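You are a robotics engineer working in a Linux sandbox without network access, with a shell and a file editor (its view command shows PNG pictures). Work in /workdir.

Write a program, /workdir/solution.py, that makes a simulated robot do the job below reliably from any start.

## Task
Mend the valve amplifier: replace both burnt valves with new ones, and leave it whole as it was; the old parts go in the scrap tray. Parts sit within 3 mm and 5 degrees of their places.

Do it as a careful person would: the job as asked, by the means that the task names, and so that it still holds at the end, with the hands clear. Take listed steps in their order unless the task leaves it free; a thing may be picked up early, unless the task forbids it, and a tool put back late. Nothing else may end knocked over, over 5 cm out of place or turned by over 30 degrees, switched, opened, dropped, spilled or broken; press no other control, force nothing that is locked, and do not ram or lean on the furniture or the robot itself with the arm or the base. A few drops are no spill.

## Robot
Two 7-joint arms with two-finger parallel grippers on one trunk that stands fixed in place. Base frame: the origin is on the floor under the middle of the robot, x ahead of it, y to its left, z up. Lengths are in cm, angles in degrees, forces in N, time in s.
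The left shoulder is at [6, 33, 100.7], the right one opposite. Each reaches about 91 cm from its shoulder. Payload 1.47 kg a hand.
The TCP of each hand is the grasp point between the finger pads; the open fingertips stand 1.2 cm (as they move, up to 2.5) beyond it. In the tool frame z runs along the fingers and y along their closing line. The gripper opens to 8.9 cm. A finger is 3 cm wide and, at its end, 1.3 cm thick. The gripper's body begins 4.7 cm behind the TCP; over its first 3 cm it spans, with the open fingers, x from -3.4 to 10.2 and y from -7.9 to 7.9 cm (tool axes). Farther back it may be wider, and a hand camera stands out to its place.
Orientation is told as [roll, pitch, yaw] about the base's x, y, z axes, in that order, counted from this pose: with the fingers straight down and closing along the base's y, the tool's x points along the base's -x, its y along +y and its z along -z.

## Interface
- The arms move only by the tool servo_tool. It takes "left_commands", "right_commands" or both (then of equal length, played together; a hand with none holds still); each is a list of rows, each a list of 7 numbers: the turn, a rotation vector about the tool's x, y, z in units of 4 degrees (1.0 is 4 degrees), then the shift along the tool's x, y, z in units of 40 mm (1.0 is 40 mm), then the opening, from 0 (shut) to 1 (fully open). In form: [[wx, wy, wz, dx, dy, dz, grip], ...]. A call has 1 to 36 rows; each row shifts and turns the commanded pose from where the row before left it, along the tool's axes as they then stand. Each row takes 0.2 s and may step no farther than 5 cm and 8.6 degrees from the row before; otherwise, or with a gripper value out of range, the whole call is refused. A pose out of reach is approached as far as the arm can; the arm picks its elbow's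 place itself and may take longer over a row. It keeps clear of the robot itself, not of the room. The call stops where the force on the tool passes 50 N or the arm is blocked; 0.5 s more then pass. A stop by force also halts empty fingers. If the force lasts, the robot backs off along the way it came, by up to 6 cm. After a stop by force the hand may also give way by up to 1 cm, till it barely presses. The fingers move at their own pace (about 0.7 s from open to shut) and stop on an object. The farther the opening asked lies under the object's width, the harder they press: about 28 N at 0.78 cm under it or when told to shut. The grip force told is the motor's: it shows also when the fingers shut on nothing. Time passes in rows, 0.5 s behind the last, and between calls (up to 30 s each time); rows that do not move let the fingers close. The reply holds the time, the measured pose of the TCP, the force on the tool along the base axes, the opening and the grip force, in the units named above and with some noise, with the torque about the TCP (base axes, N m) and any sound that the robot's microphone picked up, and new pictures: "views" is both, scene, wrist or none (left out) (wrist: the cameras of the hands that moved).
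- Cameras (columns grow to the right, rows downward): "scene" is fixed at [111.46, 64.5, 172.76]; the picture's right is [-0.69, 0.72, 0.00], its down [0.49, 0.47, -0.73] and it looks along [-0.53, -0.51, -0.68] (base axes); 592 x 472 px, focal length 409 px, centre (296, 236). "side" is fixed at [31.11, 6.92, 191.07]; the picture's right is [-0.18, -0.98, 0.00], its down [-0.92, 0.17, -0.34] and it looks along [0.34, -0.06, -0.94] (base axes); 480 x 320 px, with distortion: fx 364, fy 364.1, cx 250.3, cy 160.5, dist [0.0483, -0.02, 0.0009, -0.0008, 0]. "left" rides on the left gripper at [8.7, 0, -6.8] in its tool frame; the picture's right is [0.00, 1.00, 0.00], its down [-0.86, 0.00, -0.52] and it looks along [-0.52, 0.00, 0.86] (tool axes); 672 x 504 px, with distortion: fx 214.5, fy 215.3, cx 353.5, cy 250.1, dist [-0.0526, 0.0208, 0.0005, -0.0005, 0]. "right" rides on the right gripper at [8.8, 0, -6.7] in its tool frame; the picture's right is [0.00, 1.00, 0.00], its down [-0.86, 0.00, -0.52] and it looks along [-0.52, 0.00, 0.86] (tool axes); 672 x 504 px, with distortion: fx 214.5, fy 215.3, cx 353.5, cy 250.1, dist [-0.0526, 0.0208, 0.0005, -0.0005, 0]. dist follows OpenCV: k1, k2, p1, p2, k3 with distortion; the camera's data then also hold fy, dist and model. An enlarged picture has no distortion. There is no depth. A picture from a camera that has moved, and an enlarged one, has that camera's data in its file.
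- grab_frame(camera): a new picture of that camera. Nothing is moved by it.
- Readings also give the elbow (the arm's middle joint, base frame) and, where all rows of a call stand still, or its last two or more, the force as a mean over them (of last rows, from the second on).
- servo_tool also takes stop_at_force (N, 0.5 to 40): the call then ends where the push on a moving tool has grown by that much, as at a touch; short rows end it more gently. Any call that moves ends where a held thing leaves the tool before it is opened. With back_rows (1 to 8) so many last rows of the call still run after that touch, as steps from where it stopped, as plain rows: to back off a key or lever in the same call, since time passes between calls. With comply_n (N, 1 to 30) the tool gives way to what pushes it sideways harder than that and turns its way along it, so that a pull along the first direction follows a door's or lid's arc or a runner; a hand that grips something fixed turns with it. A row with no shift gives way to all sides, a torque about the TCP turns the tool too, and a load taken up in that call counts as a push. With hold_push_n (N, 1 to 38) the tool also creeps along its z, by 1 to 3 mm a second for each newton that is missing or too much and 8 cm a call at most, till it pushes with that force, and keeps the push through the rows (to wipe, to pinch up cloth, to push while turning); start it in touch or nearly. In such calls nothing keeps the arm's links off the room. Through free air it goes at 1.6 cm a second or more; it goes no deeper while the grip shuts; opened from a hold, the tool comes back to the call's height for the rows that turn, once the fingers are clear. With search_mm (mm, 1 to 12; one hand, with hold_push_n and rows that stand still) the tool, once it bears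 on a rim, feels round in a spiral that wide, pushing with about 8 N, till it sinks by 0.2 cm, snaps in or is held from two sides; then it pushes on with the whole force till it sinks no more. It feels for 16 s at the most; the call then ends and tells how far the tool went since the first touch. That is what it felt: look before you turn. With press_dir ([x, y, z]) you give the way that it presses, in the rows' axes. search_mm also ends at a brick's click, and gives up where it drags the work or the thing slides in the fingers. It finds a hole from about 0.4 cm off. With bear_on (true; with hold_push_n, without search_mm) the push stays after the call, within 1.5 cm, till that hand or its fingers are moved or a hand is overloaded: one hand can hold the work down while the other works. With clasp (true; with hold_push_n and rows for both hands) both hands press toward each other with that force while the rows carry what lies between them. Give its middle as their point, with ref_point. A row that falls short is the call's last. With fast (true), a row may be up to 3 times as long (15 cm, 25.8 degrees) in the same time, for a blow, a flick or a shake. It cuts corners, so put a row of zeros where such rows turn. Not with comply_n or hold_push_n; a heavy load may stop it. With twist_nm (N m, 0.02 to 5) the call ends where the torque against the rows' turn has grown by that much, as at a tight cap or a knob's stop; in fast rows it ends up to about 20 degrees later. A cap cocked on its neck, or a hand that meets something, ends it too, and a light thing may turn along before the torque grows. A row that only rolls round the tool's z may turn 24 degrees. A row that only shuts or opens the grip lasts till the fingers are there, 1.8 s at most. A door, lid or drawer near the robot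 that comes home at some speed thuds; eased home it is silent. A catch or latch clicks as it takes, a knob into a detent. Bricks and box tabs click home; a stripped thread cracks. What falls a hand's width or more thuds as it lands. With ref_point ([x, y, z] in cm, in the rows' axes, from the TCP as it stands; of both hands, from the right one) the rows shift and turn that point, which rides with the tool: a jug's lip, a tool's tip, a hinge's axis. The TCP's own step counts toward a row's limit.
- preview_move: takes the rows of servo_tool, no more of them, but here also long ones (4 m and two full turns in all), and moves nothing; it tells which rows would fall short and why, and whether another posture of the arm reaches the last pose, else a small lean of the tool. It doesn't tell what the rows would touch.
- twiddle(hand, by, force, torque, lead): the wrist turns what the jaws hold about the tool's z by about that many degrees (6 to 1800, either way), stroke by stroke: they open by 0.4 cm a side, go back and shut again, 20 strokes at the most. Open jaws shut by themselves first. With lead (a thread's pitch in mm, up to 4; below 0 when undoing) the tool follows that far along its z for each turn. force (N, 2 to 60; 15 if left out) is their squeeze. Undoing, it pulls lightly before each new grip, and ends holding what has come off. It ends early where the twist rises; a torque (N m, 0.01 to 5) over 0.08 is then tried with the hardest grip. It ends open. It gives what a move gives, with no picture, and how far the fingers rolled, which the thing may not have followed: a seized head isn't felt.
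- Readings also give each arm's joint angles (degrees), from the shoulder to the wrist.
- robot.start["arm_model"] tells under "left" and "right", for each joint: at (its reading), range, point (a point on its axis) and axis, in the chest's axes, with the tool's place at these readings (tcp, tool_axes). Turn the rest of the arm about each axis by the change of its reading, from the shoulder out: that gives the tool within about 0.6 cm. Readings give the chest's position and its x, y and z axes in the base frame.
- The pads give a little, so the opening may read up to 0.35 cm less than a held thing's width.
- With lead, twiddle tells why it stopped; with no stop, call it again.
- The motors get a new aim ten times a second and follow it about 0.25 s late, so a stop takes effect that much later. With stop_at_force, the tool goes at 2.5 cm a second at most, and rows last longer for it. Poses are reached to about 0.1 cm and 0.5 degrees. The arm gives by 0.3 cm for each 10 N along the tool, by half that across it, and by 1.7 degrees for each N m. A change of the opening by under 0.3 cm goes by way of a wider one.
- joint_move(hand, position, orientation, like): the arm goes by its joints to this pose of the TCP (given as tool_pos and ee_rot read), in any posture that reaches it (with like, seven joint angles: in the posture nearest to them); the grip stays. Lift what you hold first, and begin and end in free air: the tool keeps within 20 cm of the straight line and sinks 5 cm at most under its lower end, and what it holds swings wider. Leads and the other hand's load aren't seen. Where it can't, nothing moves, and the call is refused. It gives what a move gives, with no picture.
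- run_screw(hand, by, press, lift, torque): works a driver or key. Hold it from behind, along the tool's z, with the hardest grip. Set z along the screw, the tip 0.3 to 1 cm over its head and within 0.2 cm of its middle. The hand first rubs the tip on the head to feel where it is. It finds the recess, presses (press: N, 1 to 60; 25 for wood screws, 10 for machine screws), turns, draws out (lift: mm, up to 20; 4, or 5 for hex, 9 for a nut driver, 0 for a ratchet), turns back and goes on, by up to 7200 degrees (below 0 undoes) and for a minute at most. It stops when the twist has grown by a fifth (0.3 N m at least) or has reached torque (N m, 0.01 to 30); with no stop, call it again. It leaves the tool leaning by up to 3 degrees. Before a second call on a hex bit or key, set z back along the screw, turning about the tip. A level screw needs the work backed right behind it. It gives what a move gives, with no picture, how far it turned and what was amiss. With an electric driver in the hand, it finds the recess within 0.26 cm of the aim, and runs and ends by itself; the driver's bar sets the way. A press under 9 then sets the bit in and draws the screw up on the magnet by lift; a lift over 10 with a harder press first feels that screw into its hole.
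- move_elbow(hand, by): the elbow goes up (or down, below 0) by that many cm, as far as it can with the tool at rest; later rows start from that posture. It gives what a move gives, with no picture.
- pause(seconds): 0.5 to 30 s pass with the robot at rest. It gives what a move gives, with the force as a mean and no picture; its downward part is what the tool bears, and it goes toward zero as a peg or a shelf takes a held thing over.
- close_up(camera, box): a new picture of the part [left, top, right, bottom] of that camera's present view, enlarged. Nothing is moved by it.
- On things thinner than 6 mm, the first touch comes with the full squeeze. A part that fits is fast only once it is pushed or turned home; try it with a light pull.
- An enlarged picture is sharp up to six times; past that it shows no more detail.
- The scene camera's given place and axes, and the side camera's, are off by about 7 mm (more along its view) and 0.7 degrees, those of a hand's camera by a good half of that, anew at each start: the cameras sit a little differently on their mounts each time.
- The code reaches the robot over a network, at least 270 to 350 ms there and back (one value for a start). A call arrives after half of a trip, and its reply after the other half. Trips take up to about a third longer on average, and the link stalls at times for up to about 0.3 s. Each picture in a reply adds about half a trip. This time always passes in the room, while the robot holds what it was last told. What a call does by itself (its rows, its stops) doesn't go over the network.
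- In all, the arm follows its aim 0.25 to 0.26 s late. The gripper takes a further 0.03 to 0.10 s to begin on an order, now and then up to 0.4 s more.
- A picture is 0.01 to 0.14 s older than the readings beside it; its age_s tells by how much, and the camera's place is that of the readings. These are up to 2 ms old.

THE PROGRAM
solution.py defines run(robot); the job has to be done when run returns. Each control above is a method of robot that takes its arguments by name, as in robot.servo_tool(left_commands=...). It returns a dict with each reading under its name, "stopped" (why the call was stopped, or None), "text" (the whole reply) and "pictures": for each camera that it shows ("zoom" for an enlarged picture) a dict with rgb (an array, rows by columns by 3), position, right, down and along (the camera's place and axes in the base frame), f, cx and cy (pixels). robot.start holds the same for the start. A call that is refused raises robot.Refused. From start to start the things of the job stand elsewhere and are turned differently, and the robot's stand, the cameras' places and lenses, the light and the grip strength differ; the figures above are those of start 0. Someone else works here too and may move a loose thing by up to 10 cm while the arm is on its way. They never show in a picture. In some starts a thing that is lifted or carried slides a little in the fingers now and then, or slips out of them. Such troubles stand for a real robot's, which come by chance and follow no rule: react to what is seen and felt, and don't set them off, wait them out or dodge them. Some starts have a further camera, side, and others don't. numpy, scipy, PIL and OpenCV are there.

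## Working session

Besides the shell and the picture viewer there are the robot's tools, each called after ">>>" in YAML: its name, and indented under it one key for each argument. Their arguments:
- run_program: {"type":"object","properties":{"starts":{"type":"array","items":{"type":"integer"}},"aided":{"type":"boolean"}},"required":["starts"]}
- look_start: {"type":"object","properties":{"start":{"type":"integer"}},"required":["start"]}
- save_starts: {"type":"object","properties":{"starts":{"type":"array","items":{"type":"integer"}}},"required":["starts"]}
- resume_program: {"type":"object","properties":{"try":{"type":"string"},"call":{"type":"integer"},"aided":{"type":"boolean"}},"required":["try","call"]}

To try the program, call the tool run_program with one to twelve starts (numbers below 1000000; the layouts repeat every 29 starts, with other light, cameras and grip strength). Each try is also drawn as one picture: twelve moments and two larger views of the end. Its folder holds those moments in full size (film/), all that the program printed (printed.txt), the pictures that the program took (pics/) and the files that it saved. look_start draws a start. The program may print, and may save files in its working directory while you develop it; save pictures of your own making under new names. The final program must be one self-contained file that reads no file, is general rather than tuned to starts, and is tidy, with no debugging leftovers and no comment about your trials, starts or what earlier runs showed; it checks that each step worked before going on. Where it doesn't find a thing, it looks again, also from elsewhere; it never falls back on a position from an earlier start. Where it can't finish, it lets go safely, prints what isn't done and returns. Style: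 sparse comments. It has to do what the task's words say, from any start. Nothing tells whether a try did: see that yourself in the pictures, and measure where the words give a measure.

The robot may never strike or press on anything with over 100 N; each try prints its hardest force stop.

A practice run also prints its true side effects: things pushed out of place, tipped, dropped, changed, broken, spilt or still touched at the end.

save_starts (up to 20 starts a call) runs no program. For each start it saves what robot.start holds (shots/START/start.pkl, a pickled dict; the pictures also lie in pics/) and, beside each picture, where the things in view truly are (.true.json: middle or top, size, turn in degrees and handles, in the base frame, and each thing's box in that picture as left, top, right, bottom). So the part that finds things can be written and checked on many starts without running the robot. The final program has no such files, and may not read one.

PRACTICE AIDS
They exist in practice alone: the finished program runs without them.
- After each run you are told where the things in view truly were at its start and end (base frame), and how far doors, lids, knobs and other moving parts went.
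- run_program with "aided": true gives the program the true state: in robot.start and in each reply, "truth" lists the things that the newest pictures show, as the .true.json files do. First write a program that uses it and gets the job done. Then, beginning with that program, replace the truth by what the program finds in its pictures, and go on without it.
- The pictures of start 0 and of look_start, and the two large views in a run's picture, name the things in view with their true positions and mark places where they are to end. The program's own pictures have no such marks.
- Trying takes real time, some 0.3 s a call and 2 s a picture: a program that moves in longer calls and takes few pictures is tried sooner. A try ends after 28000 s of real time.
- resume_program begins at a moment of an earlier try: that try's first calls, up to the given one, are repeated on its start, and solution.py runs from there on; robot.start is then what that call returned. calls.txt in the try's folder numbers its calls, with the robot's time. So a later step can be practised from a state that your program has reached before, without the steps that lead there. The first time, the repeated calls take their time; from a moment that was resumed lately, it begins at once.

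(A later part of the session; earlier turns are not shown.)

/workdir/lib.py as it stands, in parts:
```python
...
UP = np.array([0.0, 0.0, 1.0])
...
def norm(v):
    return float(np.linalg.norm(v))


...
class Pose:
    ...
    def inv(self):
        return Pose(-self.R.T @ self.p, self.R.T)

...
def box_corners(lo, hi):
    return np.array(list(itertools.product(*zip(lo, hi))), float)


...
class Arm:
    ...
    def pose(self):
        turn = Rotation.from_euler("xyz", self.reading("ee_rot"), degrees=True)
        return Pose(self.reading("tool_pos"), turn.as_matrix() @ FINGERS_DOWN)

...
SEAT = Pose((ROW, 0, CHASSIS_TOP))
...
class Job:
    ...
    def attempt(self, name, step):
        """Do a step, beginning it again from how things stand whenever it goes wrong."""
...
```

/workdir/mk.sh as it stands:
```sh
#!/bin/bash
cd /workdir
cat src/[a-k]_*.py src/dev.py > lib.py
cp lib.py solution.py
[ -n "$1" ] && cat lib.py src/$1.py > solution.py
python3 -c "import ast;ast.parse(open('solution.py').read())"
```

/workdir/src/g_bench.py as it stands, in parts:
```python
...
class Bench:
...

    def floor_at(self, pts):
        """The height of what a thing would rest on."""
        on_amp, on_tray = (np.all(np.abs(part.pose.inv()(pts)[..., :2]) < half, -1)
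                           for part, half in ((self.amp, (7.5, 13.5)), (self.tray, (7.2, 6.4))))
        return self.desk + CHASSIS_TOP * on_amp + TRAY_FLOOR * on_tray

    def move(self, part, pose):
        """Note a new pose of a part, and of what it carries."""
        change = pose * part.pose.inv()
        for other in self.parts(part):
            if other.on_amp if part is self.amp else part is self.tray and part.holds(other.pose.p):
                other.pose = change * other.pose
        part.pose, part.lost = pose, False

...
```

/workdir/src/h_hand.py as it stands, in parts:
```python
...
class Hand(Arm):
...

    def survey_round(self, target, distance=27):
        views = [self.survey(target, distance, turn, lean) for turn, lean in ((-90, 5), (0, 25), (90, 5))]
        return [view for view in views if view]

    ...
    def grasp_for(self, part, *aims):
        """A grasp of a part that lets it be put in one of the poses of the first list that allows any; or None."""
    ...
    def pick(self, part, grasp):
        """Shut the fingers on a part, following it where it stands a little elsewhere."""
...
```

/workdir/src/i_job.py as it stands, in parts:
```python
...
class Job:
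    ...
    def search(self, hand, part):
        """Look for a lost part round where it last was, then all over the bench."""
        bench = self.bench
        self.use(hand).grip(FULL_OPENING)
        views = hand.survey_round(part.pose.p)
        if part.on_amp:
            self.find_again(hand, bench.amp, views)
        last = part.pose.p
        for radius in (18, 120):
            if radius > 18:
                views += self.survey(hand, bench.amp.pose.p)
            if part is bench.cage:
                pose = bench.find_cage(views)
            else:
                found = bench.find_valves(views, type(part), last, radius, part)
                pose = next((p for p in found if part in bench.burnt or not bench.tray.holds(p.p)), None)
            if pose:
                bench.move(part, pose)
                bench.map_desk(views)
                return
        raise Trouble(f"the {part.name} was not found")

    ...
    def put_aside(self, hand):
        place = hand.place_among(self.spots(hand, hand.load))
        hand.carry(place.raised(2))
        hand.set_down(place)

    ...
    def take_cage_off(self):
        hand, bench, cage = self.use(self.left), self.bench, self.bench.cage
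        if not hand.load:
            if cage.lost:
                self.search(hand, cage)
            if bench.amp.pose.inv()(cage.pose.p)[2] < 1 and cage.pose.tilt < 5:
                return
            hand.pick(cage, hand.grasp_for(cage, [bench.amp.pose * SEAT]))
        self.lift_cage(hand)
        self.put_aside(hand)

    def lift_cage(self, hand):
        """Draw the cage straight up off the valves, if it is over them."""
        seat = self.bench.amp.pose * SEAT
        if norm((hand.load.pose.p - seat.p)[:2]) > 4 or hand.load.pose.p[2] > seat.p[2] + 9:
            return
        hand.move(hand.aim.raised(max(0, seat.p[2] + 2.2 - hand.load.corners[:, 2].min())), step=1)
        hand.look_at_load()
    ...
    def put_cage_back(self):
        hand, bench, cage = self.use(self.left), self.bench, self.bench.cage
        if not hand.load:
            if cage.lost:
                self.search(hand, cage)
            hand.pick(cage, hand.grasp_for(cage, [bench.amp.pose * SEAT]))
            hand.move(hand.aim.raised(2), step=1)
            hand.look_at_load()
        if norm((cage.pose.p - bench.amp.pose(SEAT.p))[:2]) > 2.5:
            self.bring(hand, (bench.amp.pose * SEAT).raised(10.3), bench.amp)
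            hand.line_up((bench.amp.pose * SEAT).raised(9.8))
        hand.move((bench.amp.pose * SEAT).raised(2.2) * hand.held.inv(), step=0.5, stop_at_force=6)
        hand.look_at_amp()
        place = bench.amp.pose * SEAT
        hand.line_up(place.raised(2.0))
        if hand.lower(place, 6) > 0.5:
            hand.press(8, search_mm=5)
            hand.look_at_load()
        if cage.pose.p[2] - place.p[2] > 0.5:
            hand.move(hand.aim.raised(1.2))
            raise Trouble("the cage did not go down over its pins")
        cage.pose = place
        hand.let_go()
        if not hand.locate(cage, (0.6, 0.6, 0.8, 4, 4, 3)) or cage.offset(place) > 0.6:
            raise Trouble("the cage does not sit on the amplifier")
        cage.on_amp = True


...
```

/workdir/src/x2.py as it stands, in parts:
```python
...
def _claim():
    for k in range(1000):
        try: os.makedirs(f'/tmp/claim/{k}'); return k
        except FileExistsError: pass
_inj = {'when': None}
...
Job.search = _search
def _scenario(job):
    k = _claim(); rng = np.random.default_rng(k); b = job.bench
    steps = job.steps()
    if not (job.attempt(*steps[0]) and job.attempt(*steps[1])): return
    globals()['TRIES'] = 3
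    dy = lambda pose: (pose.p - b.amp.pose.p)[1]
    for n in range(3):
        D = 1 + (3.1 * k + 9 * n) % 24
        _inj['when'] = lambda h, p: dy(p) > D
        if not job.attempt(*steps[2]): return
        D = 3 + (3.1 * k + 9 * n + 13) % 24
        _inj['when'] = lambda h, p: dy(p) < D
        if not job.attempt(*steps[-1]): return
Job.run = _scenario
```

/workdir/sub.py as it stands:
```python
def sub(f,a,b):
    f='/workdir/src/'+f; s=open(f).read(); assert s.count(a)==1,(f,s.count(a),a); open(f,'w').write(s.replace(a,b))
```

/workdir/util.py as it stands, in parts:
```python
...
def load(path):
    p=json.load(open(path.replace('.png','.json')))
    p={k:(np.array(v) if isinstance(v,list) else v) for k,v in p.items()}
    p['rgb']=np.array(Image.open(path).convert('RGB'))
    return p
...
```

```bash
cd /workdir && cat sub.py && python3 - <<'EOF'
from sub import sub
sub('i_job.py', '''        views = hand.survey_round(part.pose.p)
        if part.on_amp:''', '''        views = hand.survey_round(part.pose.p + 7 * UP * (part is bench.cage), 27)
        if part.on_amp:''')
sub('i_job.py', '''            if bench.amp.pose.inv()(cage.pose.p)[2] < 1 and cage.pose.tilt < 5:
                return
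            hand.pick(cage, hand.grasp_for(cage, [bench.amp.pose * SEAT]))
        self.lift_cage(hand)
        self.put_aside(hand)

    def lift_cage(self, hand):
        """Draw the cage straight up off the valves, if it is over them."""
        seat = self.bench.amp.pose * SEAT
        if norm((hand.load.pose.p - seat.p)[:2]) > 4 or hand.load.pose.p[2] > seat.p[2] + 9:
            return
        hand.move(''', '''            if cage.pose.p[2] < bench.desk + 1 and cage.pose.tilt < 5:
                return
            hand.pick(cage, hand.grasp_for(cage, [bench.amp.pose * SEAT]))
        if bench.cage_round_valves():
            self.lift_cage(hand)
        self.put_aside(hand)

    def lift_cage(self, hand):
        """Draw the cage straight up off the valves."""
        seat = self.bench.amp.pose * SEAT
        hand.move(''')
sub('i_job.py', '''        if norm((cage.pose.p - bench.amp.pose(SEAT.p))[:2]) > 2.5:
''', '''        if not bench.cage_round_valves():
''')
sub('g_bench.py', '''    def floor_at(self, pts):''', '''    def cage_round_valves(self):
        foot = box_corners((-3.4, -10.8, 0), (3.4, 10.8, 0))
        drift = self.cage.pose(foot) - (self.amp.pose * SEAT)(foot)
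        return np.abs(drift[:, :2]).max() < 2.2 and drift[:, 2].min() < 9

    def floor_at(self, pts):''')
sub('h_hand.py', 'def survey_round(self, target, distance=27):', 'def survey_round(self, target, distance):')
EOF
./mk.sh && cat dry.py | head -80; ls runs | tail -20
```

```text
def sub(f,a,b):
    f='/workdir/src/'+f; s=open(f).read(); assert s.count(a)==1,(f,s.count(a),a); open(f,'w').write(s.replace(a,b))
"""Kinematic dry run with stubbed vision: checks planning and logic."""
import lib, pickle, util, sys, time, io, contextlib
from lib import *
class Stop(BaseException): pass
class Dummy:
    pose=Pose((0,0,500))
    def without(s,*a): return s
    showing=without
class Sim:
    class Refused(Exception): pass
    def __init__(s,n,seed=None,lying=0.0,events=0.0):
        s.start=pickle.load(open(f'shots/{n}/start.pkl','rb')); s.rng=np.random.default_rng(seed); s.events=events
        s.rd={k:v for k,v in s.start.items() if k.startswith(('left_','right_'))}
        s.arms={a:Arm(s,a,s.rd) for a in('left','right')}; s.pose={a:h.pose for a,h in s.arms.items()}; s.q={a:h.joints for a,h in s.arms.items()}
        s.w={'left':8.88,'right':8.88}; s.load={'left':None,'right':None}; s.n=0; s.warn={}; s.pics=0; s.sw0=s.arms['right'].swing(s.q['right']); s.maxsw=0; s.log=[]
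        T=util.truth(n); get=lambda nm:[t for t in T if t['name']==nm]
        c=get('valve cage')[0]['centre']; A=s.A=vec(c[0]+3.2,c[1],75); amp=upright(A)
        s.amp=Amp('amp',amp); s.tray=Tray('tray',upright(A+(-1.8,-24.5,0))); s.cage=Cage('cage',amp*Pose((ROW,0,5.5)))
        s.burnt=[BurntValve('burnt',upright(amp((ROW,y,SEATED)))) for y in SOCKETS]
        s.new=[Valve('new',upright(t['centre']) if t['tilt']<45 else Valve.lying(vec(*t['centre'][:2],75),{0:-5,24:85,27:190}[n%29])[0]) for t in get('power valve')]
        h=get('valve holder'); s.holder=Box(upright((*h[0]['centre'][:2],75),h[0]['yaw']) if h else upright(A+(-6,25,0),-90),(-6.5,-3,0),(6.5,3,2.6))
        s.fixed=[s.holder,Box(Pose(A),(19,36,0),(40,56,11)),Box(Pose(A),(20,57,0),(45,85,7)),Box(Pose(A),(-15,82,0),(30,110,10))]
        s.wall=A[1]-46.5
        for v in s.new:
            if s.rng.random()<lying: s.displace(v,lie=True)
    def parts(s): return [s.amp,s.tray,s.cage]+s.burnt+s.new
    def displace(s,part,lie=False,r=10):
        for _ in range(200):
            p=part.pose.p+s.rng.uniform(2,r)*heading(s.rng.uniform(0,360))
            if lie: P=Valve.lying(vec(*p[:2],75),s.rng.uniform(0,360))[0]
            else: P=Pose(p,yaw_matrix(s.rng.uniform(-20,20))@part.pose.R)
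            pts=P(part.skin); others=[x for o in s.parts() if o is not part for x in o.solids]+s.fixed
            if pts[:,0].min()>s.A[0]-14.5 and pts[:,1].min()>s.A[1]-37.5 and pts[:,0].max()<s.A[0]+20 and min(x.distance(pts).min() for x in others)>1.0 and not (part is not s.tray and s.tray.holds(p)):
                if part is s.tray:
                    for v in s.burnt:
                        if part.holds(v.pose.p): v.pose=P*part.pose.inv()*v.pose
                part.pose=P; s.log.append(f'moved {part.name} {(P.p-s.A)[:2]} az {azimuth(P.axis):.0f}'); return
    def flag(s,k,v): s.warn[k]=min(s.warn.get(k,9e9),round(float(v),2))
    def check(s,a,contact=False):
        P=s.pose[a]; L=s.load[a]; hand=P(hand_skin(round(s.w[a],1))); arm=s.arms[a]
        for o in s.parts():
            if L and o is L[0]: continue
            for x in o.solids:
                if norm(x.middle-P.p)<x.reach+20:
                    g=x.distance(hand).min()
                    if g<-0.1 and not(o is s.cage and g>-0.15): s.flag(f'hand {a[0]}/{o.name}',g)
                    if L and not(o is s.amp or (L[0] is s.cage and o in s.burnt+s.new and norm((s.cage.pose.p-s.amp.pose((ROW,0,0)))[:2])<1.5)):
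                        g=x.distance(L[0].pose(L[0].skin)).min()
                        if g<0: s.flag(f'load {L[0].name}/{o.name}',g)
        for x in s.fixed:
            g=x.distance(hand).min()
            if g<0.1: s.flag('hand/fixed',g)
        if hand[:,2].min()<75.1: s.flag('hand/desk',hand[:,2].min()-75)
        if a=='right':
            sw=arm.swing(s.q[a]); s.maxsw=max(s.maxsw,sw)
            room=-33-s.wall-sw
            if room<1.0 and sw>s.sw0+0.2: s.flag('wall',room)
            if hand[:,1].min()-s.wall<1.5: s.flag('hand/wall',hand[:,1].min()-s.wall)
        o='left' if a=='right' else 'right'
        g=Box(s.pose[o],(-6,-9,-25),(11,9,2.5)).distance(np.vstack([hand,arm.links(s.q[a])])).min()
        if g<4: s.flag('other hand',g)
    def reply(s,stopped=None):
        s.n+=1
        if s.n>900: raise Stop
        r={'text':'','stopped':stopped,'time_s':0}
        for a in s.pose:
            r[a+'_tool_pos']=s.pose[a].p; r[a+'_ee_rot']=Rotation.from_matrix(s.pose[a].R@FINGERS_DOWN).as_euler('xyz',degrees=True)
            r[a+'_grip_width']=s.w[a]; r[a+'_joint angles']=s.q[a]; r[a+'_contact_force']=np.zeros(3)
        return r
    def rest(s,part):
        p=part.pose.p; loc=s.amp.pose.inv()(p)
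        if part is s.cage: return 80.5 if abs(loc[0])<7 and abs(loc[1])<13 else 75
        if any(norm(loc[:2]-(ROW,y))<0.4 for y in SOCKETS): return 75+SEATED
        return (79.5 if part.stands else 76.55)+0.4*np.all(np.abs(s.tray.pose.inv()(p)[:2])<(7,6))
    def maybe_move(s,a):
        if s.events and s.rng.random()<s.events:
            c=[p for p in [s.tray,s.cage]+s.new if not any(L and L[0] is p for L in s.load.values()) and p.corners[:,2].min()<75.5 and 6<norm((p.pose.p-s.pose[a].p)[:2])<25]
            if c: s.displace(c[s.rng.integers(len(c))])
    def servo_tool(s,left_commands=None,right_commands=None,stop_at_force=None,**k):
        a='left' if left_commands else 'right'; rows=left_commands or right_commands; arm=s.arms[a]
024_start301
024_start303
024_start304
024_start305
024_start306
024_start307
024_start309
024_start310
024_start311
024_start314
024_start315
024_start317
025_start1
025_start11
025_start13
025_start2
025_start4
025_start5
025_start8
025_start9
```

```bash
cd /workdir && python3 - <<'EOF'
s=open('src/x2.py').read()
i=s.index('def _scenario')
s=s[:i]+'''def _scenario(job):
    k = _claim(); rng = np.random.default_rng(k); b = job.bench
    steps = job.steps()
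    if not (job.attempt(*steps[0]) and job.attempt(*steps[1])): return
    globals()['TRIES'] = 4
    dy = lambda pose: (pose.p - b.amp.pose.p)[1]
    if k % 2 == 0:
        for n in range(2):
            D = 2 + (1.3 * k + 5 * n) % 11
            _inj['when'] = lambda h, p: dy(p) > D
            if not job.attempt(*steps[2]): return
            D = 4 + (1.3 * k + 5 * n + 4) % 11
            _inj['when'] = lambda h, p: dy(p) < D
            if not job.attempt(*steps[-1]): return
        return
    if not job.attempt(*steps[2]): return
    for n in (3, 4):
        D = -3 - (2.3 * k + 9 * n) % 20
        _inj['when'] = lambda h, p: dy(p) < D and p.p[2] > b.desk + 12
        if not job.attempt(*steps[n]): return
    _inj['when'] = None
    if not job.attempt(*steps[5]): return
    for n in (6, 7):
        D = 20 - (3.7 * k + 9 * n) % 24
        _inj['when'] = lambda h, p: dy(p) < D
        if not job.attempt(*steps[n]): return
    _inj['when'] = None
    job.attempt(*steps[8])
Job.run = _scenario
'''
open('src/x2.py','w').write(s)
EOF
rm -rf /tmp/claim; ./mk.sh x2
```

```text
(no output)
```

>>> run_program:
  starts: [1,2,4,5,8,9,11,13]
  aided: true

```text
start 1: the program ran to its end; ended at 697 s after 290 calls; force stops 0; side effects: none; picture: runs/026_start1/film.png
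truly, at the start (base frame, cm): valve cage middle [56.6, -12.0, 86.2], turned -90.0 degrees; small valve middle [56.6, -3.9, 83.0], turned -90.0 degrees; small valve middle [56.6, -8.6, 83.0], turned -90.0 degrees; power valve middle [47.1, 15.3, 79.5], turned -102.0 degrees; power valve middle [60.2, 11.0, 79.5], turned 161.0 degrees; burnt valve middle [56.6, -14.0, 83.9], turned -90.0 degrees; burnt valve middle [56.6, -19.5, 83.9], turned -90.0 degrees; scrap tray top [58.0, -36.5, 75.4], turned -90.0 degrees; valve amplifier treble knob middle [51.5, -18.2, 77.6], turned to 150.0 degrees (shut 0.0, open 300.0); valve amplifier bass knob middle [51.5, -14.1, 77.6], turned to 150.0 degrees (shut 0.0, open 300.0); valve amplifier gain knob middle [51.5, -9.9, 77.6], turned to 150.0 degrees (shut 0.0, open 300.0); valve amplifier middle [59.8, -12.0, 80.8], turned -90.0 degrees; scrap tray middle [58.0, -36.5, 76.5], turned -90.0 degrees; valve holder middle [54.0, 13.0, 76.3], turned -90.0 degrees
truly, at the end (base frame, cm): valve cage middle [74.6, -0.4, 78.7], turned -94.0 degrees; small valve middle [56.6, -3.9, 83.0], turned -90.0 degrees; small valve middle [56.6, -8.5, 83.0], turned -90.0 degrees; power valve middle [47.1, 15.3, 79.5], turned -102.0 degrees; power valve middle [70.5, 21.6, 76.6], turned -163.0 degrees; burnt valve middle [56.6, -14.0, 83.9], turned -90.0 degrees; burnt valve middle [56.6, -19.5, 83.9], turned -90.0 degrees; scrap tray top [58.0, -36.5, 75.4], turned -90.0 degrees; channel four fader middle [80.6, 56.0, 79.6], slid to -0.0 (shut 0.0, open 5.6); main fader middle [84.4, 52.0, 80.9], slid to 4.0 (shut 0.0, open 5.6); channel two fader middle [80.6, 64.0, 79.6], slid to -0.0 (shut 0.0, open 5.6); channel three fader middle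 [83.3, 60.0, 80.5], slid to 2.8 (shut 0.0, open 5.6); channel one fader middle [81.0, 68.0, 79.7], slid to 0.4 (shut 0.0, open 5.6); headphones middle [87.5, 33.0, 79.0], turned -90.0 degrees; channel three pan knob middle [89.7, 60.0, 82.8], turned to 140.0 degrees (shut 0.0, open 300.0); valve holder middle [54.0, 13.0, 76.3], turned -90.0 degrees
truly, parts that move: valve amplifier treble knob turns from 0 (shut) to 300 (open) degrees: 150 at the start, 150 to 150 on the way, 150 at the end; valve amplifier bass knob turns from 0 (shut) to 300 (open) degrees: 150 at the start, 150 to 150 on the way, 150 at the end; valve amplifier gain knob turns from 0 (shut) to 300 (open) degrees: 150 at the start, 150 to 150 on the way, 150 at the end; channel four fader slides from 0 (shut) to 56 (open) mm: -0 at the start, -0 to -0 on the way, -0 at the end; main fader slides from 0 (shut) to 56 (open) mm: 40 at the start, 40 to 40 on the way, 40 at the end; channel three fader slides from 0 (shut) to 56 (open) mm: 28 at the start, 28 to 28 on the way, 28 at the end; channel two fader slides from 0 (shut) to 56 (open) mm: -0 at the start, -0 to -0 on the way, -0 at the end; channel one fader slides from 0 (shut) to 56 (open) mm: 4 at the start, 4 to 4 on the way, 4 at the end
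taking the cage off: the cage slipped out of the fingers
putting the cage back: the cage slipped out of the fingers
putting the cage back: the cage was not found
taking the cage off: the cage slipped out of the fingers
taking the cage off: the cage was not found
taking the cage off: the cage was not found
taking the cage off: the cage was not found

start 2: the program ran to its end; ended at 508 s after 294 calls; force stops 0; side effects: burnt valve was dropped, not set down; picture: runs/026_start2/film.png
truly, at the start (base frame, cm): valve cage middle [56.6, -7.0, 86.2], turned -90.0 degrees; small valve middle [56.6, 1.1, 83.0], turned -90.0 degrees; small valve middle [56.6, -3.6, 83.0], turned -90.0 degrees; power valve middle [53.6, 29.9, 79.5], turned -26.0 degrees; power valve middle [59.6, 25.1, 79.5], turned -66.0 degrees; burnt valve middle [56.6, -9.0, 83.9], turned -90.0 degrees; burnt valve middle [56.6, -14.5, 83.9], turned -90.0 degrees; scrap tray top [58.0, -31.5, 75.4], turned -90.0 degrees; valve amplifier treble knob middle [51.5, -13.2, 77.6], turned to 150.0 degrees (shut 0.0, open 300.0); valve amplifier bass knob middle [51.5, -9.1, 77.6], turned to 150.0 degrees (shut 0.0, open 300.0); valve holder middle [54.0, 18.0, 76.3], turned -90.0 degrees; valve amplifier gain knob middle [51.5, -4.9, 77.6], turned to 150.0 degrees (shut 0.0, open 300.0); valve amplifier middle [59.8, -7.0, 80.8], turned -90.0 degrees; scrap tray middle [58.0, -31.5, 76.5], turned -90.0 degrees
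truly, at the end (base frame, cm): valve cage middle [56.7, -7.0, 86.2], turned -90.0 degrees; small valve middle [56.6, 1.1, 83.0], turned -90.0 degrees; small valve middle [56.6, -3.6, 83.0], turned -90.0 degrees; power valve middle [56.6, -9.0, 83.9], turned -63.0 degrees; power valve middle [56.6, -14.5, 83.9], turned -13.0 degrees; burnt valve middle [62.0, -34.6, 78.2], turned 117.0 degrees; burnt valve middle [55.4, -34.2, 79.9], turned -150.0 degrees; scrap tray top [58.0, -31.5, 75.4], turned -90.0 degrees; valve amplifier middle [59.8, -7.0, 80.8], turned -90.0 degrees; valve amplifier bass knob middle [51.5, -9.1, 77.6], turned to 150.0 degrees (shut 0.0, open 300.0); valve amplifier gain knob middle [51.5, -4.9, 77.6], turned to 150.0 degrees (shut 0.0, open 300.0); valve amplifier treble knob middle [51.5, -13.2, 77.6], turned to 150.0 degrees (shut 0.0, open 300.0); scrap tray middle [58.0, -31.5, 76.5], turned -90.0 degrees; valve holder middle [54.0, 18.0, 76.3], turned -90.0 degrees; instrument cord middle [82.5, -7.6, 75.3]; straight instrument plug middle [74.0, 23.3, 75.6], turned 0.0 degrees
truly, parts that move: valve amplifier treble knob turns from 0 (shut) to 300 (open) degrees: 150 at the start, 150 to 150 on the way, 150 at the end; valve amplifier bass knob turns from 0 (shut) to 300 (open) degrees: 150 at the start, 150 to 150 on the way, 150 at the end; valve amplifier gain knob turns from 0 (shut) to 300 (open) degrees: 150 at the start, 150 to 150 on the way, 150 at the end; channel four fader slides from 0 (shut) to 56 (open) mm: -0 at the start, -0 to -0 on the way, -0 at the end; main fader slides from 0 (shut) to 56 (open) mm: 40 at the start, 40 to 40 on the way, 40 at the end; channel three fader slides from 0 (shut) to 56 (open)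 mm: 28 at the start, 28 to 28 on the way, 28 at the end; channel two fader slides from 0 (shut) to 56 (open) mm: -0 at the start, -0 to -0 on the way, -0 at the end; channel one fader slides from 0 (shut) to 56 (open) mm: 4 at the start, 4 to 4 on the way, 4 at the end
scrapping burnt valve 2: the burnt valve slipped out of the fingers
scrapping burnt valve 2: the burnt valve is not where it was
fitting new valve 1: the new valve slipped out of the fingers
fitting new valve 2: the new valve slipped out of the fingers

start 4: the program ran to its end; ended at 425 s after 198 calls; force stops 0; side effects: power valve on the floor; valve cage on the floor; picture: runs/026_start4/film.png
truly, at the start (base frame, cm): valve cage middle [56.6, -2.0, 86.2], turned -90.0 degrees; small valve middle [56.6, 6.1, 83.0], turned -90.0 degrees; small valve middle [56.6, 1.4, 83.0], turned -90.0 degrees; power valve middle [66.2, 30.1, 79.5], turned -147.0 degrees; power valve middle [47.0, 2.8, 79.5], turned -26.0 degrees; burnt valve middle [56.6, -4.0, 83.9], turned -90.0 degrees; burnt valve middle [56.6, -9.5, 83.9], turned -90.0 degrees; scrap tray top [58.0, -26.5, 75.4], turned -90.0 degrees; valve amplifier treble knob middle [51.5, -8.2, 77.6], turned to 150.0 degrees (shut 0.0, open 300.0); valve amplifier gain knob middle [51.5, 0.1, 77.6], turned to 150.0 degrees (shut 0.0, open 300.0); valve holder middle [60.6, 22.3, 76.3], turned -101.0 degrees; valve amplifier bass knob middle [51.5, -4.1, 77.6], turned to 150.0 degrees (shut 0.0, open 300.0); scrap tray middle [58.0, -26.5, 76.5], turned -90.0 degrees; valve amplifier middle [59.8, -2.0, 80.8], turned -90.0 degrees; straight instrument plug middle [74.0, 28.3, 75.6], turned 0.0 degrees
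truly, at the end (base frame, cm): valve cage middle [34.5, 5.3, 3.4], turned 43.0 degrees; small valve middle [56.6, 6.1, 83.0], turned -90.0 degrees; small valve middle [56.6, 1.4, 83.0], turned -90.0 degrees; power valve middle [66.2, 30.1, 79.5], turned -147.0 degrees; power valve middle [45.4, -10.5, 1.6], turned 54.0 degrees; burnt valve middle [56.6, -4.0, 83.9], turned -90.0 degrees; burnt valve middle [56.6, -9.5, 83.9], turned -90.0 degrees; scrap tray top [58.0, -26.5, 75.4], turned -90.0 degrees; channel four fader middle [80.6, 66.0, 79.6], slid to -0.0 (shut 0.0, open 5.6); main fader middle [84.4, 62.0, 80.9], slid to 4.0 (shut 0.0, open 5.6); channel two fader middle [80.6, 74.0, 79.6], slid to -0.0 (shut 0.0, open 5.6); channel three fader middle [83.3, 70.0, 80.5], slid to 2.8 (shut 0.0, open 5.6); channel one fader middle [81.0, 78.0, 79.7], slid to 0.4 (shut 0.0, open 5.6); headphones middle [87.5, 43.0, 79.0], turned -90.0 degrees; valve holder middle [60.6, 22.3, 76.3], turned -101.0 degrees
truly, parts that move: valve amplifier treble knob turns from 0 (shut) to 300 (open) degrees: 150 at the start, 150 to 150 on the way, 150 at the end; valve amplifier gain knob turns from 0 (shut) to 300 (open) degrees: 150 at the start, 150 to 150.1 on the way, 150.1 at the end; valve amplifier bass knob turns from 0 (shut) to 300 (open) degrees: 150 at the start, 150 to 150 on the way, 150 at the end; channel four fader slides from 0 (shut) to 56 (open) mm: -0 at the start, -0 to -0 on the way, -0 at the end; channel two fader slides from 0 (shut) to 56 (open) mm: -0 at the start, -0 to -0 on the way, -0 at the end; channel one fader slides from 0 (shut) to 56 (open) mm: 4 at the start, 4 to 4 on the way, 4 at the end; main fader slides from 0 (shut) to 56 (open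) mm: 40 at the start, 40 to 40 on the way, 40 at the end; channel three fader slides from 0 (shut) to 56 (open) mm: 28 at the start, 28 to 28 on the way, 28 at the end
taking the cage off: the cage slipped out of the fingers
putting the cage back: the cage slipped out of the fingers
putting the cage back: the cage was not found
putting the cage back: the cage was not found
putting the cage back: the cage was not found

start 5: the program ran to its end; ended at 692 s after 314 calls; force stops 0; side effects: none; picture: runs/026_start5/film.png
truly, at the start (base frame, cm): valve cage middle [51.6, -2.0, 86.2], turned -90.0 degrees; small valve middle [51.6, 6.1, 83.0], turned -90.0 degrees; small valve middle [51.6, 1.4, 83.0], turned -90.0 degrees; power valve middle [55.1, 31.6, 79.5], turned 144.0 degrees; power valve middle [43.8, 9.9, 79.5], turned 64.0 degrees; burnt valve middle [51.6, -4.0, 83.9], turned -90.0 degrees; burnt valve middle [51.6, -9.5, 83.9], turned -90.0 degrees; scrap tray top [53.0, -26.5, 75.4], turned -90.0 degrees; valve amplifier treble knob middle [46.5, -8.2, 77.6], turned to 150.0 degrees (shut 0.0, open 300.0); valve amplifier bass knob middle [46.5, -4.1, 77.6], turned to 150.0 degrees (shut 0.0, open 300.0); valve holder middle [49.0, 23.0, 76.3], turned -90.0 degrees; valve amplifier gain knob middle [46.5, 0.1, 77.6], turned to 150.0 degrees (shut 0.0, open 300.0); scrap tray middle [53.0, -26.5, 76.5], turned -90.0 degrees; valve amplifier middle [54.8, -2.0, 80.8], turned -90.0 degrees
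truly, at the end (base frame, cm): valve cage middle [70.2, 11.6, 78.7], turned -95.0 degrees; small valve middle [51.6, 6.1, 83.0], turned -90.0 degrees; small valve middle [51.6, 1.4, 83.0], turned -90.0 degrees; power valve middle [55.1, 31.6, 79.5], turned 144.0 degrees; power valve middle [43.8, 9.9, 79.5], turned 64.0 degrees; burnt valve middle [51.6, -4.0, 83.9], turned -90.0 degrees; burnt valve middle [51.6, -9.5, 83.9], turned -90.0 degrees; scrap tray top [53.0, -26.5, 75.4], turned -90.0 degrees; channel four fader middle [75.6, 66.0, 79.6], slid to -0.0 (shut 0.0, open 5.6); main fader middle [79.4, 62.0, 80.9], slid to 4.0 (shut 0.0, open 5.6); channel two fader middle [75.6, 74.0, 79.6], slid to -0.0 (shut 0.0, open 5.6); channel three fader middle [78.3, 70.0, 80.5], slid to 2.8 (shut 0.0, open 5.6); channel one fader middle [76.0, 78.0, 79.7], slid to 0.4 (shut 0.0, open 5.6); channel four pan knob middle [84.7, 66.0, 82.8], turned to 179.0 degrees (shut 0.0, open 300.0); channel three pan knob middle [84.7, 70.0, 82.8], turned to 140.0 degrees (shut 0.0, open 300.0); headphones middle [82.5, 43.0, 79.0], turned -90.0 degrees
truly, parts that move: valve amplifier treble knob turns from 0 (shut) to 300 (open) degrees: 150 at the start, 150 to 150 on the way, 150 at the end; valve amplifier bass knob turns from 0 (shut) to 300 (open) degrees: 150 at the start, 150 to 150 on the way, 150 at the end; valve amplifier gain knob turns from 0 (shut) to 300 (open) degrees: 150 at the start, 150 to 150 on the way, 150 at the end; channel four fader slides from 0 (shut) to 56 (open) mm: -0 at the start, -0 to -0 on the way, -0 at the end; main fader slides from 0 (shut) to 56 (open) mm: 40 at the start, 40 to 40 on the way, 40 at the end; channel three fader slides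 from 0 (shut) to 56 (open) mm: 28 at the start, 28 to 28 on the way, 28 at the end; channel two fader slides from 0 (shut) to 56 (open) mm: -0 at the start, -0 to -0 on the way, -0 at the end; channel one fader slides from 0 (shut) to 56 (open) mm: 4 at the start, 4 to 4 on the way, 4 at the end
taking the cage off: the cage slipped out of the fingers
putting the cage back: the cage slipped out of the fingers
taking the cage off: the cage slipped out of the fingers
taking the cage off: the cage slipped out of the fingers
putting the cage back: the cage slipped out of the fingers
putting the cage back: the cage was not found
putting the cage back: the cage was not found
putting the cage back: the cage was not found

start 8: the program ran to its end; ended at 311 s after 149 calls; force stops 0; side effects: burnt valve on the floor; burnt valve was dropped, not set down; picture: runs/026_start8/film.png
truly, at the start (base frame, cm): valve cage middle [51.6, -2.0, 86.2], turned -90.0 degrees; small valve middle [51.6, 6.1, 83.0], turned -90.0 degrees; small valve middle [51.6, 1.4, 83.0], turned -90.0 degrees; power valve middle [42.0, 17.0, 79.5], turned 67.0 degrees; power valve middle [56.4, 21.6, 79.5], turned -134.0 degrees; burnt valve middle [51.6, -4.0, 83.9], turned -90.0 degrees; burnt valve middle [51.6, -9.5, 83.9], turned -90.0 degrees; scrap tray top [53.0, -26.5, 75.4], turned -90.0 degrees; valve holder middle [50.2, 26.6, 76.3], turned -80.0 degrees; valve amplifier treble knob middle [46.5, -8.2, 77.6], turned to 150.0 degrees (shut 0.0, open 300.0); valve amplifier bass knob middle [46.5, -4.1, 77.6], turned to 150.0 degrees (shut 0.0, open 300.0); valve amplifier gain knob middle [46.5, 0.1, 77.6], turned to 150.0 degrees (shut 0.0, open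 300.0); valve amplifier middle [54.8, -2.0, 80.8], turned -90.0 degrees; scrap tray middle [53.0, -26.5, 76.5], turned -90.0 degrees; straight instrument plug middle [69.0, 28.3, 75.6], turned 0.0 degrees
truly, at the end (base frame, cm): valve cage middle [59.0, 52.0, 80.7], turned -90.0 degrees; small valve middle [51.6, 6.1, 83.0], turned -90.0 degrees; small valve middle [51.6, 1.4, 83.0], turned -90.0 degrees; power valve middle [42.0, 17.0, 79.5], turned 67.0 degrees; power valve middle [56.4, 21.6, 79.5], turned -134.0 degrees; burnt valve middle [51.6, -4.0, 83.9], turned -90.0 degrees; burnt valve middle [17.8, -25.0, 1.6], turned 81.0 degrees; scrap tray top [53.0, -26.5, 75.4], turned -90.0 degrees; valve amplifier middle [54.8, -2.0, 80.8], turned -90.0 degrees; valve amplifier bass knob middle [46.5, -4.1, 77.6], turned to 150.0 degrees (shut 0.0, open 300.0); valve amplifier treble knob middle [46.5, -8.2, 77.6], turned to 150.0 degrees (shut 0.0, open 300.0); valve amplifier gain knob middle [46.5, 0.1, 77.6], turned to 150.0 degrees (shut 0.0, open 300.0); instrument cord middle [77.5, -2.6, 75.3]; scrap tray middle [53.0, -26.5, 76.5], turned -90.0 degrees; valve holder middle [50.2, 26.6, 76.3], turned -80.0 degrees; straight instrument plug middle [69.0, 28.3, 75.6], turned 0.0 degrees
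truly, parts that move: valve amplifier treble knob turns from 0 (shut) to 300 (open) degrees: 150 at the start, 150 to 150 on the way, 150 at the end; valve amplifier bass knob turns from 0 (shut) to 300 (open) degrees: 150 at the start, 150 to 150 on the way, 150 at the end; valve amplifier gain knob turns from 0 (shut) to 300 (open) degrees: 150 at the start, 150 to 150 on the way, 150 at the end; channel four fader slides from 0 (shut) to 56 (open) mm: -0 at the start, -0 to -0 on the way, -0 at the end; channel three fader slides from 0 (shut) to 56 (open) mm: 28 at the start, 28 to 28 on the way, 28 at the end; channel two fader slides from 0 (shut) to 56 (open) mm: -0 at the start, -0 to -0 on the way, -0 at the end; channel one fader slides from 0 (shut) to 56 (open) mm: 4 at the start, 4 to 4 on the way, 4 at the end; main fader slides from 0 (shut) to 56 (open) mm: 40 at the start, 40 to 40 on the way, 40 at the end
scrapping burnt valve 1: the burnt valve slipped out of the fingers
scrapping burnt valve 1: the burnt valve was not found
scrapping burnt valve 1: the burnt valve was not found
scrapping burnt valve 1: the burnt valve was not found

start 9: the program ran to its end; ended at 224 s after 100 calls; force stops 0; side effects: valve cage is still touched; picture: runs/026_start9/film.png
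truly, at the start (base frame, cm): valve cage middle [46.6, -7.0, 86.2], turned -90.0 degrees; small valve middle [46.6, 1.1, 83.0], turned -90.0 degrees; small valve middle [46.6, -3.6, 83.0], turned -90.0 degrees; power valve middle [37.6, 23.3, 79.5], turned -43.0 degrees; power valve middle [39.0, 29.0, 79.5], turned -23.0 degrees; burnt valve middle [46.6, -9.0, 83.9], turned -90.0 degrees; burnt valve middle [46.6, -14.5, 83.9], turned -90.0 degrees; scrap tray top [48.0, -31.5, 75.4], turned -90.0 degrees; valve holder middle [44.0, 18.0, 76.3], turned -90.0 degrees; valve amplifier gain knob middle [41.5, -4.9, 77.6], turned to 150.0 degrees (shut 0.0, open 300.0); valve amplifier middle [49.8, -7.0, 80.8], turned -90.0 degrees; valve amplifier bass knob middle [41.5, -9.1, 77.6], turned to 150.0 degrees (shut 0.0, open 300.0); valve amplifier treble knob middle [41.5, -13.2, 77.6], turned to 150.0 degrees (shut 0.0, open 300.0); scrap tray middle [48.0, -31.5, 76.5], turned -90.0 degrees; straight instrument plug middle [64.0, 23.3, 75.6], turned 0.0 degrees
truly, at the end (base frame, cm): valve cage middle [50.5, -5.8, 87.9], turned -89.0 degrees; small valve middle [46.6, 1.1, 83.0], turned -90.0 degrees; small valve middle [46.6, -3.6, 83.0], turned -90.0 degrees; power valve middle [37.6, 23.3, 79.5], turned -43.0 degrees; power valve middle [39.0, 29.0, 79.5], turned -23.0 degrees; burnt valve middle [46.6, -9.0, 83.9], turned -90.0 degrees; burnt valve middle [46.6, -14.5, 83.9], turned -90.0 degrees; scrap tray top [48.0, -31.5, 75.4], turned -90.0 degrees; valve amplifier middle [49.8, -7.0, 80.8], turned -90.0 degrees; valve amplifier gain knob middle [41.5, -4.9, 77.6], turned to 150.0 degrees (shut 0.0, open 300.0); valve amplifier bass knob middle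 [41.5, -9.1, 77.6], turned to 150.0 degrees (shut 0.0, open 300.0); valve amplifier treble knob middle [41.5, -13.2, 77.6], turned to 150.0 degrees (shut 0.0, open 300.0); instrument cord middle [72.5, -7.6, 75.3]; valve holder middle [44.0, 18.0, 76.3], turned -90.0 degrees; scrap tray middle [48.0, -31.5, 76.5], turned -90.0 degrees; straight instrument plug middle [64.0, 23.3, 75.6], turned 0.0 degrees
truly, parts that move: valve amplifier gain knob turns from 0 (shut) to 300 (open) degrees: 150 at the start, 150 to 150 on the way, 150 at the end; valve amplifier bass knob turns from 0 (shut) to 300 (open) degrees: 150 at the start, 150 to 150 on the way, 150 at the end; valve amplifier treble knob turns from 0 (shut) to 300 (open) degrees: 150 at the start, 150 to 150 on the way, 150 at the end; channel four fader slides from 0 (shut) to 56 (open) mm: -0 at the start, -0 to -0 on the way, -0 at the end; main fader slides from 0 (shut) to 56 (open) mm: 40 at the start, 40 to 40 on the way, 40 at the end; channel three fader slides from 0 (shut) to 56 (open) mm: 28 at the start, 28 to 28 on the way, 28 at the end; channel two fader slides from 0 (shut) to 56 (open) mm: -0 at the start, -0 to -0 on the way, -0 at the end; channel one fader slides from 0 (shut) to 56 (open) mm: 4 at the start, 4 to 4 on the way, 4 at the end
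taking the cage off: the cage slipped out of the fingers
taking the cage off: the cage is not between the fingers
taking the cage off: the left hand was stopped: stopped in row 8 (left hand): the force on the tool changed by as much as was asked; the commanded pose now lies on the row's line, as far along as the tool got
taking the cage off: the cage is not between the fingers

start 11: the program ran to its end; ended at 543 s after 271 calls; force stops 0; side effects: power valve on the floor; picture: runs/026_start11/film.png
truly, at the start (base frame, cm): valve cage middle [56.6, -2.0, 86.2], turned -90.0 degrees; small valve middle [56.6, 6.1, 83.0], turned -90.0 degrees; small valve middle [56.6, 1.4, 83.0], turned -90.0 degrees; power valve middle [47.1, 21.9, 79.5], turned -45.0 degrees; power valve middle [60.8, 25.5, 79.5], turned 120.0 degrees; burnt valve middle [56.6, -4.0, 83.9], turned -90.0 degrees; burnt valve middle [56.6, -9.5, 83.9], turned -90.0 degrees; scrap tray top [58.0, -26.5, 75.4], turned -90.0 degrees; valve amplifier treble knob middle [51.5, -8.2, 77.6], turned to 150.0 degrees (shut 0.0, open 300.0); valve holder middle [52.4, 21.1, 76.3], turned -95.0 degrees; valve amplifier bass knob middle [51.5, -4.1, 77.6], turned to 150.0 degrees (shut 0.0, open 300.0); valve amplifier gain knob middle [51.5, 0.1, 77.6], turned to 150.0 degrees (shut 0.0, open 300.0); valve amplifier middle [59.8, -2.0, 80.8], turned -90.0 degrees; scrap tray middle [58.0, -26.5, 76.5], turned -90.0 degrees
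truly, at the end (base frame, cm): valve cage middle [57.0, 52.0, 80.7], turned -90.0 degrees; small valve middle [56.6, 6.1, 83.0], turned -90.0 degrees; small valve middle [56.6, 1.4, 83.0], turned -90.0 degrees; power valve middle [19.7, 28.6, 1.6], turned -120.0 degrees; power valve middle [60.8, 25.5, 79.5], turned 120.0 degrees; burnt valve middle [60.8, -23.7, 79.9], turned -116.0 degrees; burnt valve middle [55.2, -29.3, 79.9], turned -110.0 degrees; scrap tray top [58.0, -26.5, 75.4], turned -90.0 degrees; channel four fader middle [80.6, 66.0, 79.6], slid to -0.0 (shut 0.0, open 5.6); main fader middle [84.4, 62.0, 80.9], slid to 4.0 (shut 0.0, open 5.6); channel two fader middle [80.6, 74.0, 79.6], slid to -0.0 (shut 0.0, open 5.6); channel three fader middle [83.3, 70.0, 80.5], slid to 2.8 (shut 0.0, open 5.6); channel one fader middle [81.0, 78.0, 79.7], slid to 0.4 (shut 0.0, open 5.6); channel four pan knob middle [89.7, 66.0, 82.8], turned to 179.0 degrees (shut 0.0, open 300.0); headphones middle [87.5, 43.0, 79.0], turned -90.0 degrees; channel three pan knob middle [89.7, 70.0, 82.8], turned to 140.0 degrees (shut 0.0, open 300.0)
truly, parts that move: valve amplifier treble knob turns from 0 (shut) to 300 (open) degrees: 150 at the start, 150 to 150 on the way, 150 at the end; valve amplifier bass knob turns from 0 (shut) to 300 (open) degrees: 150 at the start, 150 to 150 on the way, 150 at the end; valve amplifier gain knob turns from 0 (shut) to 300 (open) degrees: 150 at the start, 150 to 150 on the way, 150 at the end; channel four fader slides from 0 (shut) to 56 (open) mm: -0 at the start, -0 to -0 on the way, -0 at the end; main fader slides from 0 (shut) to 56 (open) mm: 40 at the start, 40 to 40 on the way, 40 at the end; channel three fader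 slides from 0 (shut) to 56 (open) mm: 28 at the start, 28 to 28 on the way, 28 at the end; channel two fader slides from 0 (shut) to 56 (open) mm: -0 at the start, -0 to -0 on the way, -0 at the end; channel one fader slides from 0 (shut) to 56 (open) mm: 4 at the start, 4 to 4 on the way, 4 at the end
scrapping burnt valve 1: the burnt valve slipped out of the fingers
scrapping burnt valve 2: the burnt valve slipped out of the fingers
fitting new valve 1: the new valve slipped out of the fingers
fitting new valve 1: the new valve was not found
fitting new valve 1: the new valve was not found
fitting new valve 1: the new valve was not found

start 13: the program ran to its end; ended at 428 s after 220 calls; force stops 0; side effects: none; picture: runs/026_start13/film.png
truly, at the start (base frame, cm): valve cage middle [61.6, -2.0, 86.2], turned -90.0 degrees; small valve middle [61.6, 6.1, 83.0], turned -90.0 degrees; small valve middle [61.6, 1.4, 83.0], turned -90.0 degrees; power valve middle [57.0, 32.6, 79.5], turned 90.0 degrees; power valve middle [68.0, 15.0, 79.5], turned -110.0 degrees; burnt valve middle [61.6, -4.0, 83.9], turned -90.0 degrees; burnt valve middle [61.6, -9.5, 83.9], turned -90.0 degrees; scrap tray top [63.0, -26.5, 75.4], turned -90.0 degrees; valve holder middle [61.0, 20.7, 76.3], turned -69.0 degrees; valve amplifier gain knob middle [56.5, 0.1, 77.6], turned to 150.0 degrees (shut 0.0, open 300.0); valve amplifier bass knob middle [56.5, -4.1, 77.6], turned to 150.0 degrees (shut 0.0, open 300.0); valve amplifier middle [64.8, -2.0, 80.8], turned -90.0 degrees; valve amplifier treble knob middle [56.5, -8.2, 77.6], turned to 150.0 degrees (shut 0.0, open 300.0)
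truly, at the end (base frame, cm): valve cage middle [60.9, 60.0, 80.7], turned -90.0 degrees; small valve middle [61.6, 6.1, 83.0], turned -90.0 degrees; small valve middle [61.6, 1.4, 83.0], turned -90.0 degrees; power valve middle [57.0, 32.6, 79.5], turned 90.0 degrees; power valve middle [52.7, 13.5, 76.6], turned 42.0 degrees; burnt valve middle [60.4, -29.2, 79.9], turned -135.0 degrees; burnt valve middle [62.6, -22.8, 77.0], turned 69.0 degrees; scrap tray top [62.9, -26.5, 75.4], turned -90.0 degrees; valve amplifier middle [64.8, -2.0, 80.8], turned -90.0 degrees; valve amplifier bass knob middle [56.5, -4.1, 77.6], turned to 150.0 degrees (shut 0.0, open 300.0); valve amplifier treble knob middle [56.5, -8.2, 77.6], turned to 150.0 degrees (shut 0.0, open 300.0); valve amplifier gain knob middle [56.5, 0.1, 77.6], turned to 150.0 degrees (shut 0.0, open 300.0); scrap tray middle [62.9, -26.5, 76.5], turned -90.0 degrees; valve holder middle [61.0, 20.7, 76.3], turned -69.0 degrees; instrument cord middle [87.5, -2.6, 75.3]; straight instrument plug middle [79.0, 28.3, 75.6], turned 0.0 degrees
truly, parts that move: valve amplifier gain knob turns from 0 (shut) to 300 (open) degrees: 150 at the start, 150 to 150 on the way, 150 at the end; valve amplifier bass knob turns from 0 (shut) to 300 (open) degrees: 150 at the start, 150 to 150 on the way, 150 at the end; valve amplifier treble knob turns from 0 (shut) to 300 (open) degrees: 150 at the start, 150 to 150 on the way, 150 at the end; channel four fader slides from 0 (shut) to 56 (open) mm: -0 at the start, -0 to -0 on the way, -0 at the end; main fader slides from 0 (shut) to 56 (open) mm: 40 at the start, 40 to 40 on the way, 40 at the end; channel three fader slides from 0 (shut) to 56 (open) mm: 28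 at the start, 28 to 28 on the way, 28 at the end; channel two fader slides from 0 (shut) to 56 (open) mm: -0 at the start, -0 to -0 on the way, -0 at the end; channel one fader slides from 0 (shut) to 56 (open) mm: 4 at the start, 4 to 4 on the way, 4 at the end
scrapping burnt valve 1: the burnt valve slipped out of the fingers
fitting new valve 1: the new valve slipped out of the fingers
fitting new valve 1: the new valve was not found
fitting new valve 1: the new valve is not where it was
fitting new valve 1: the new valve is not between the fingers
```

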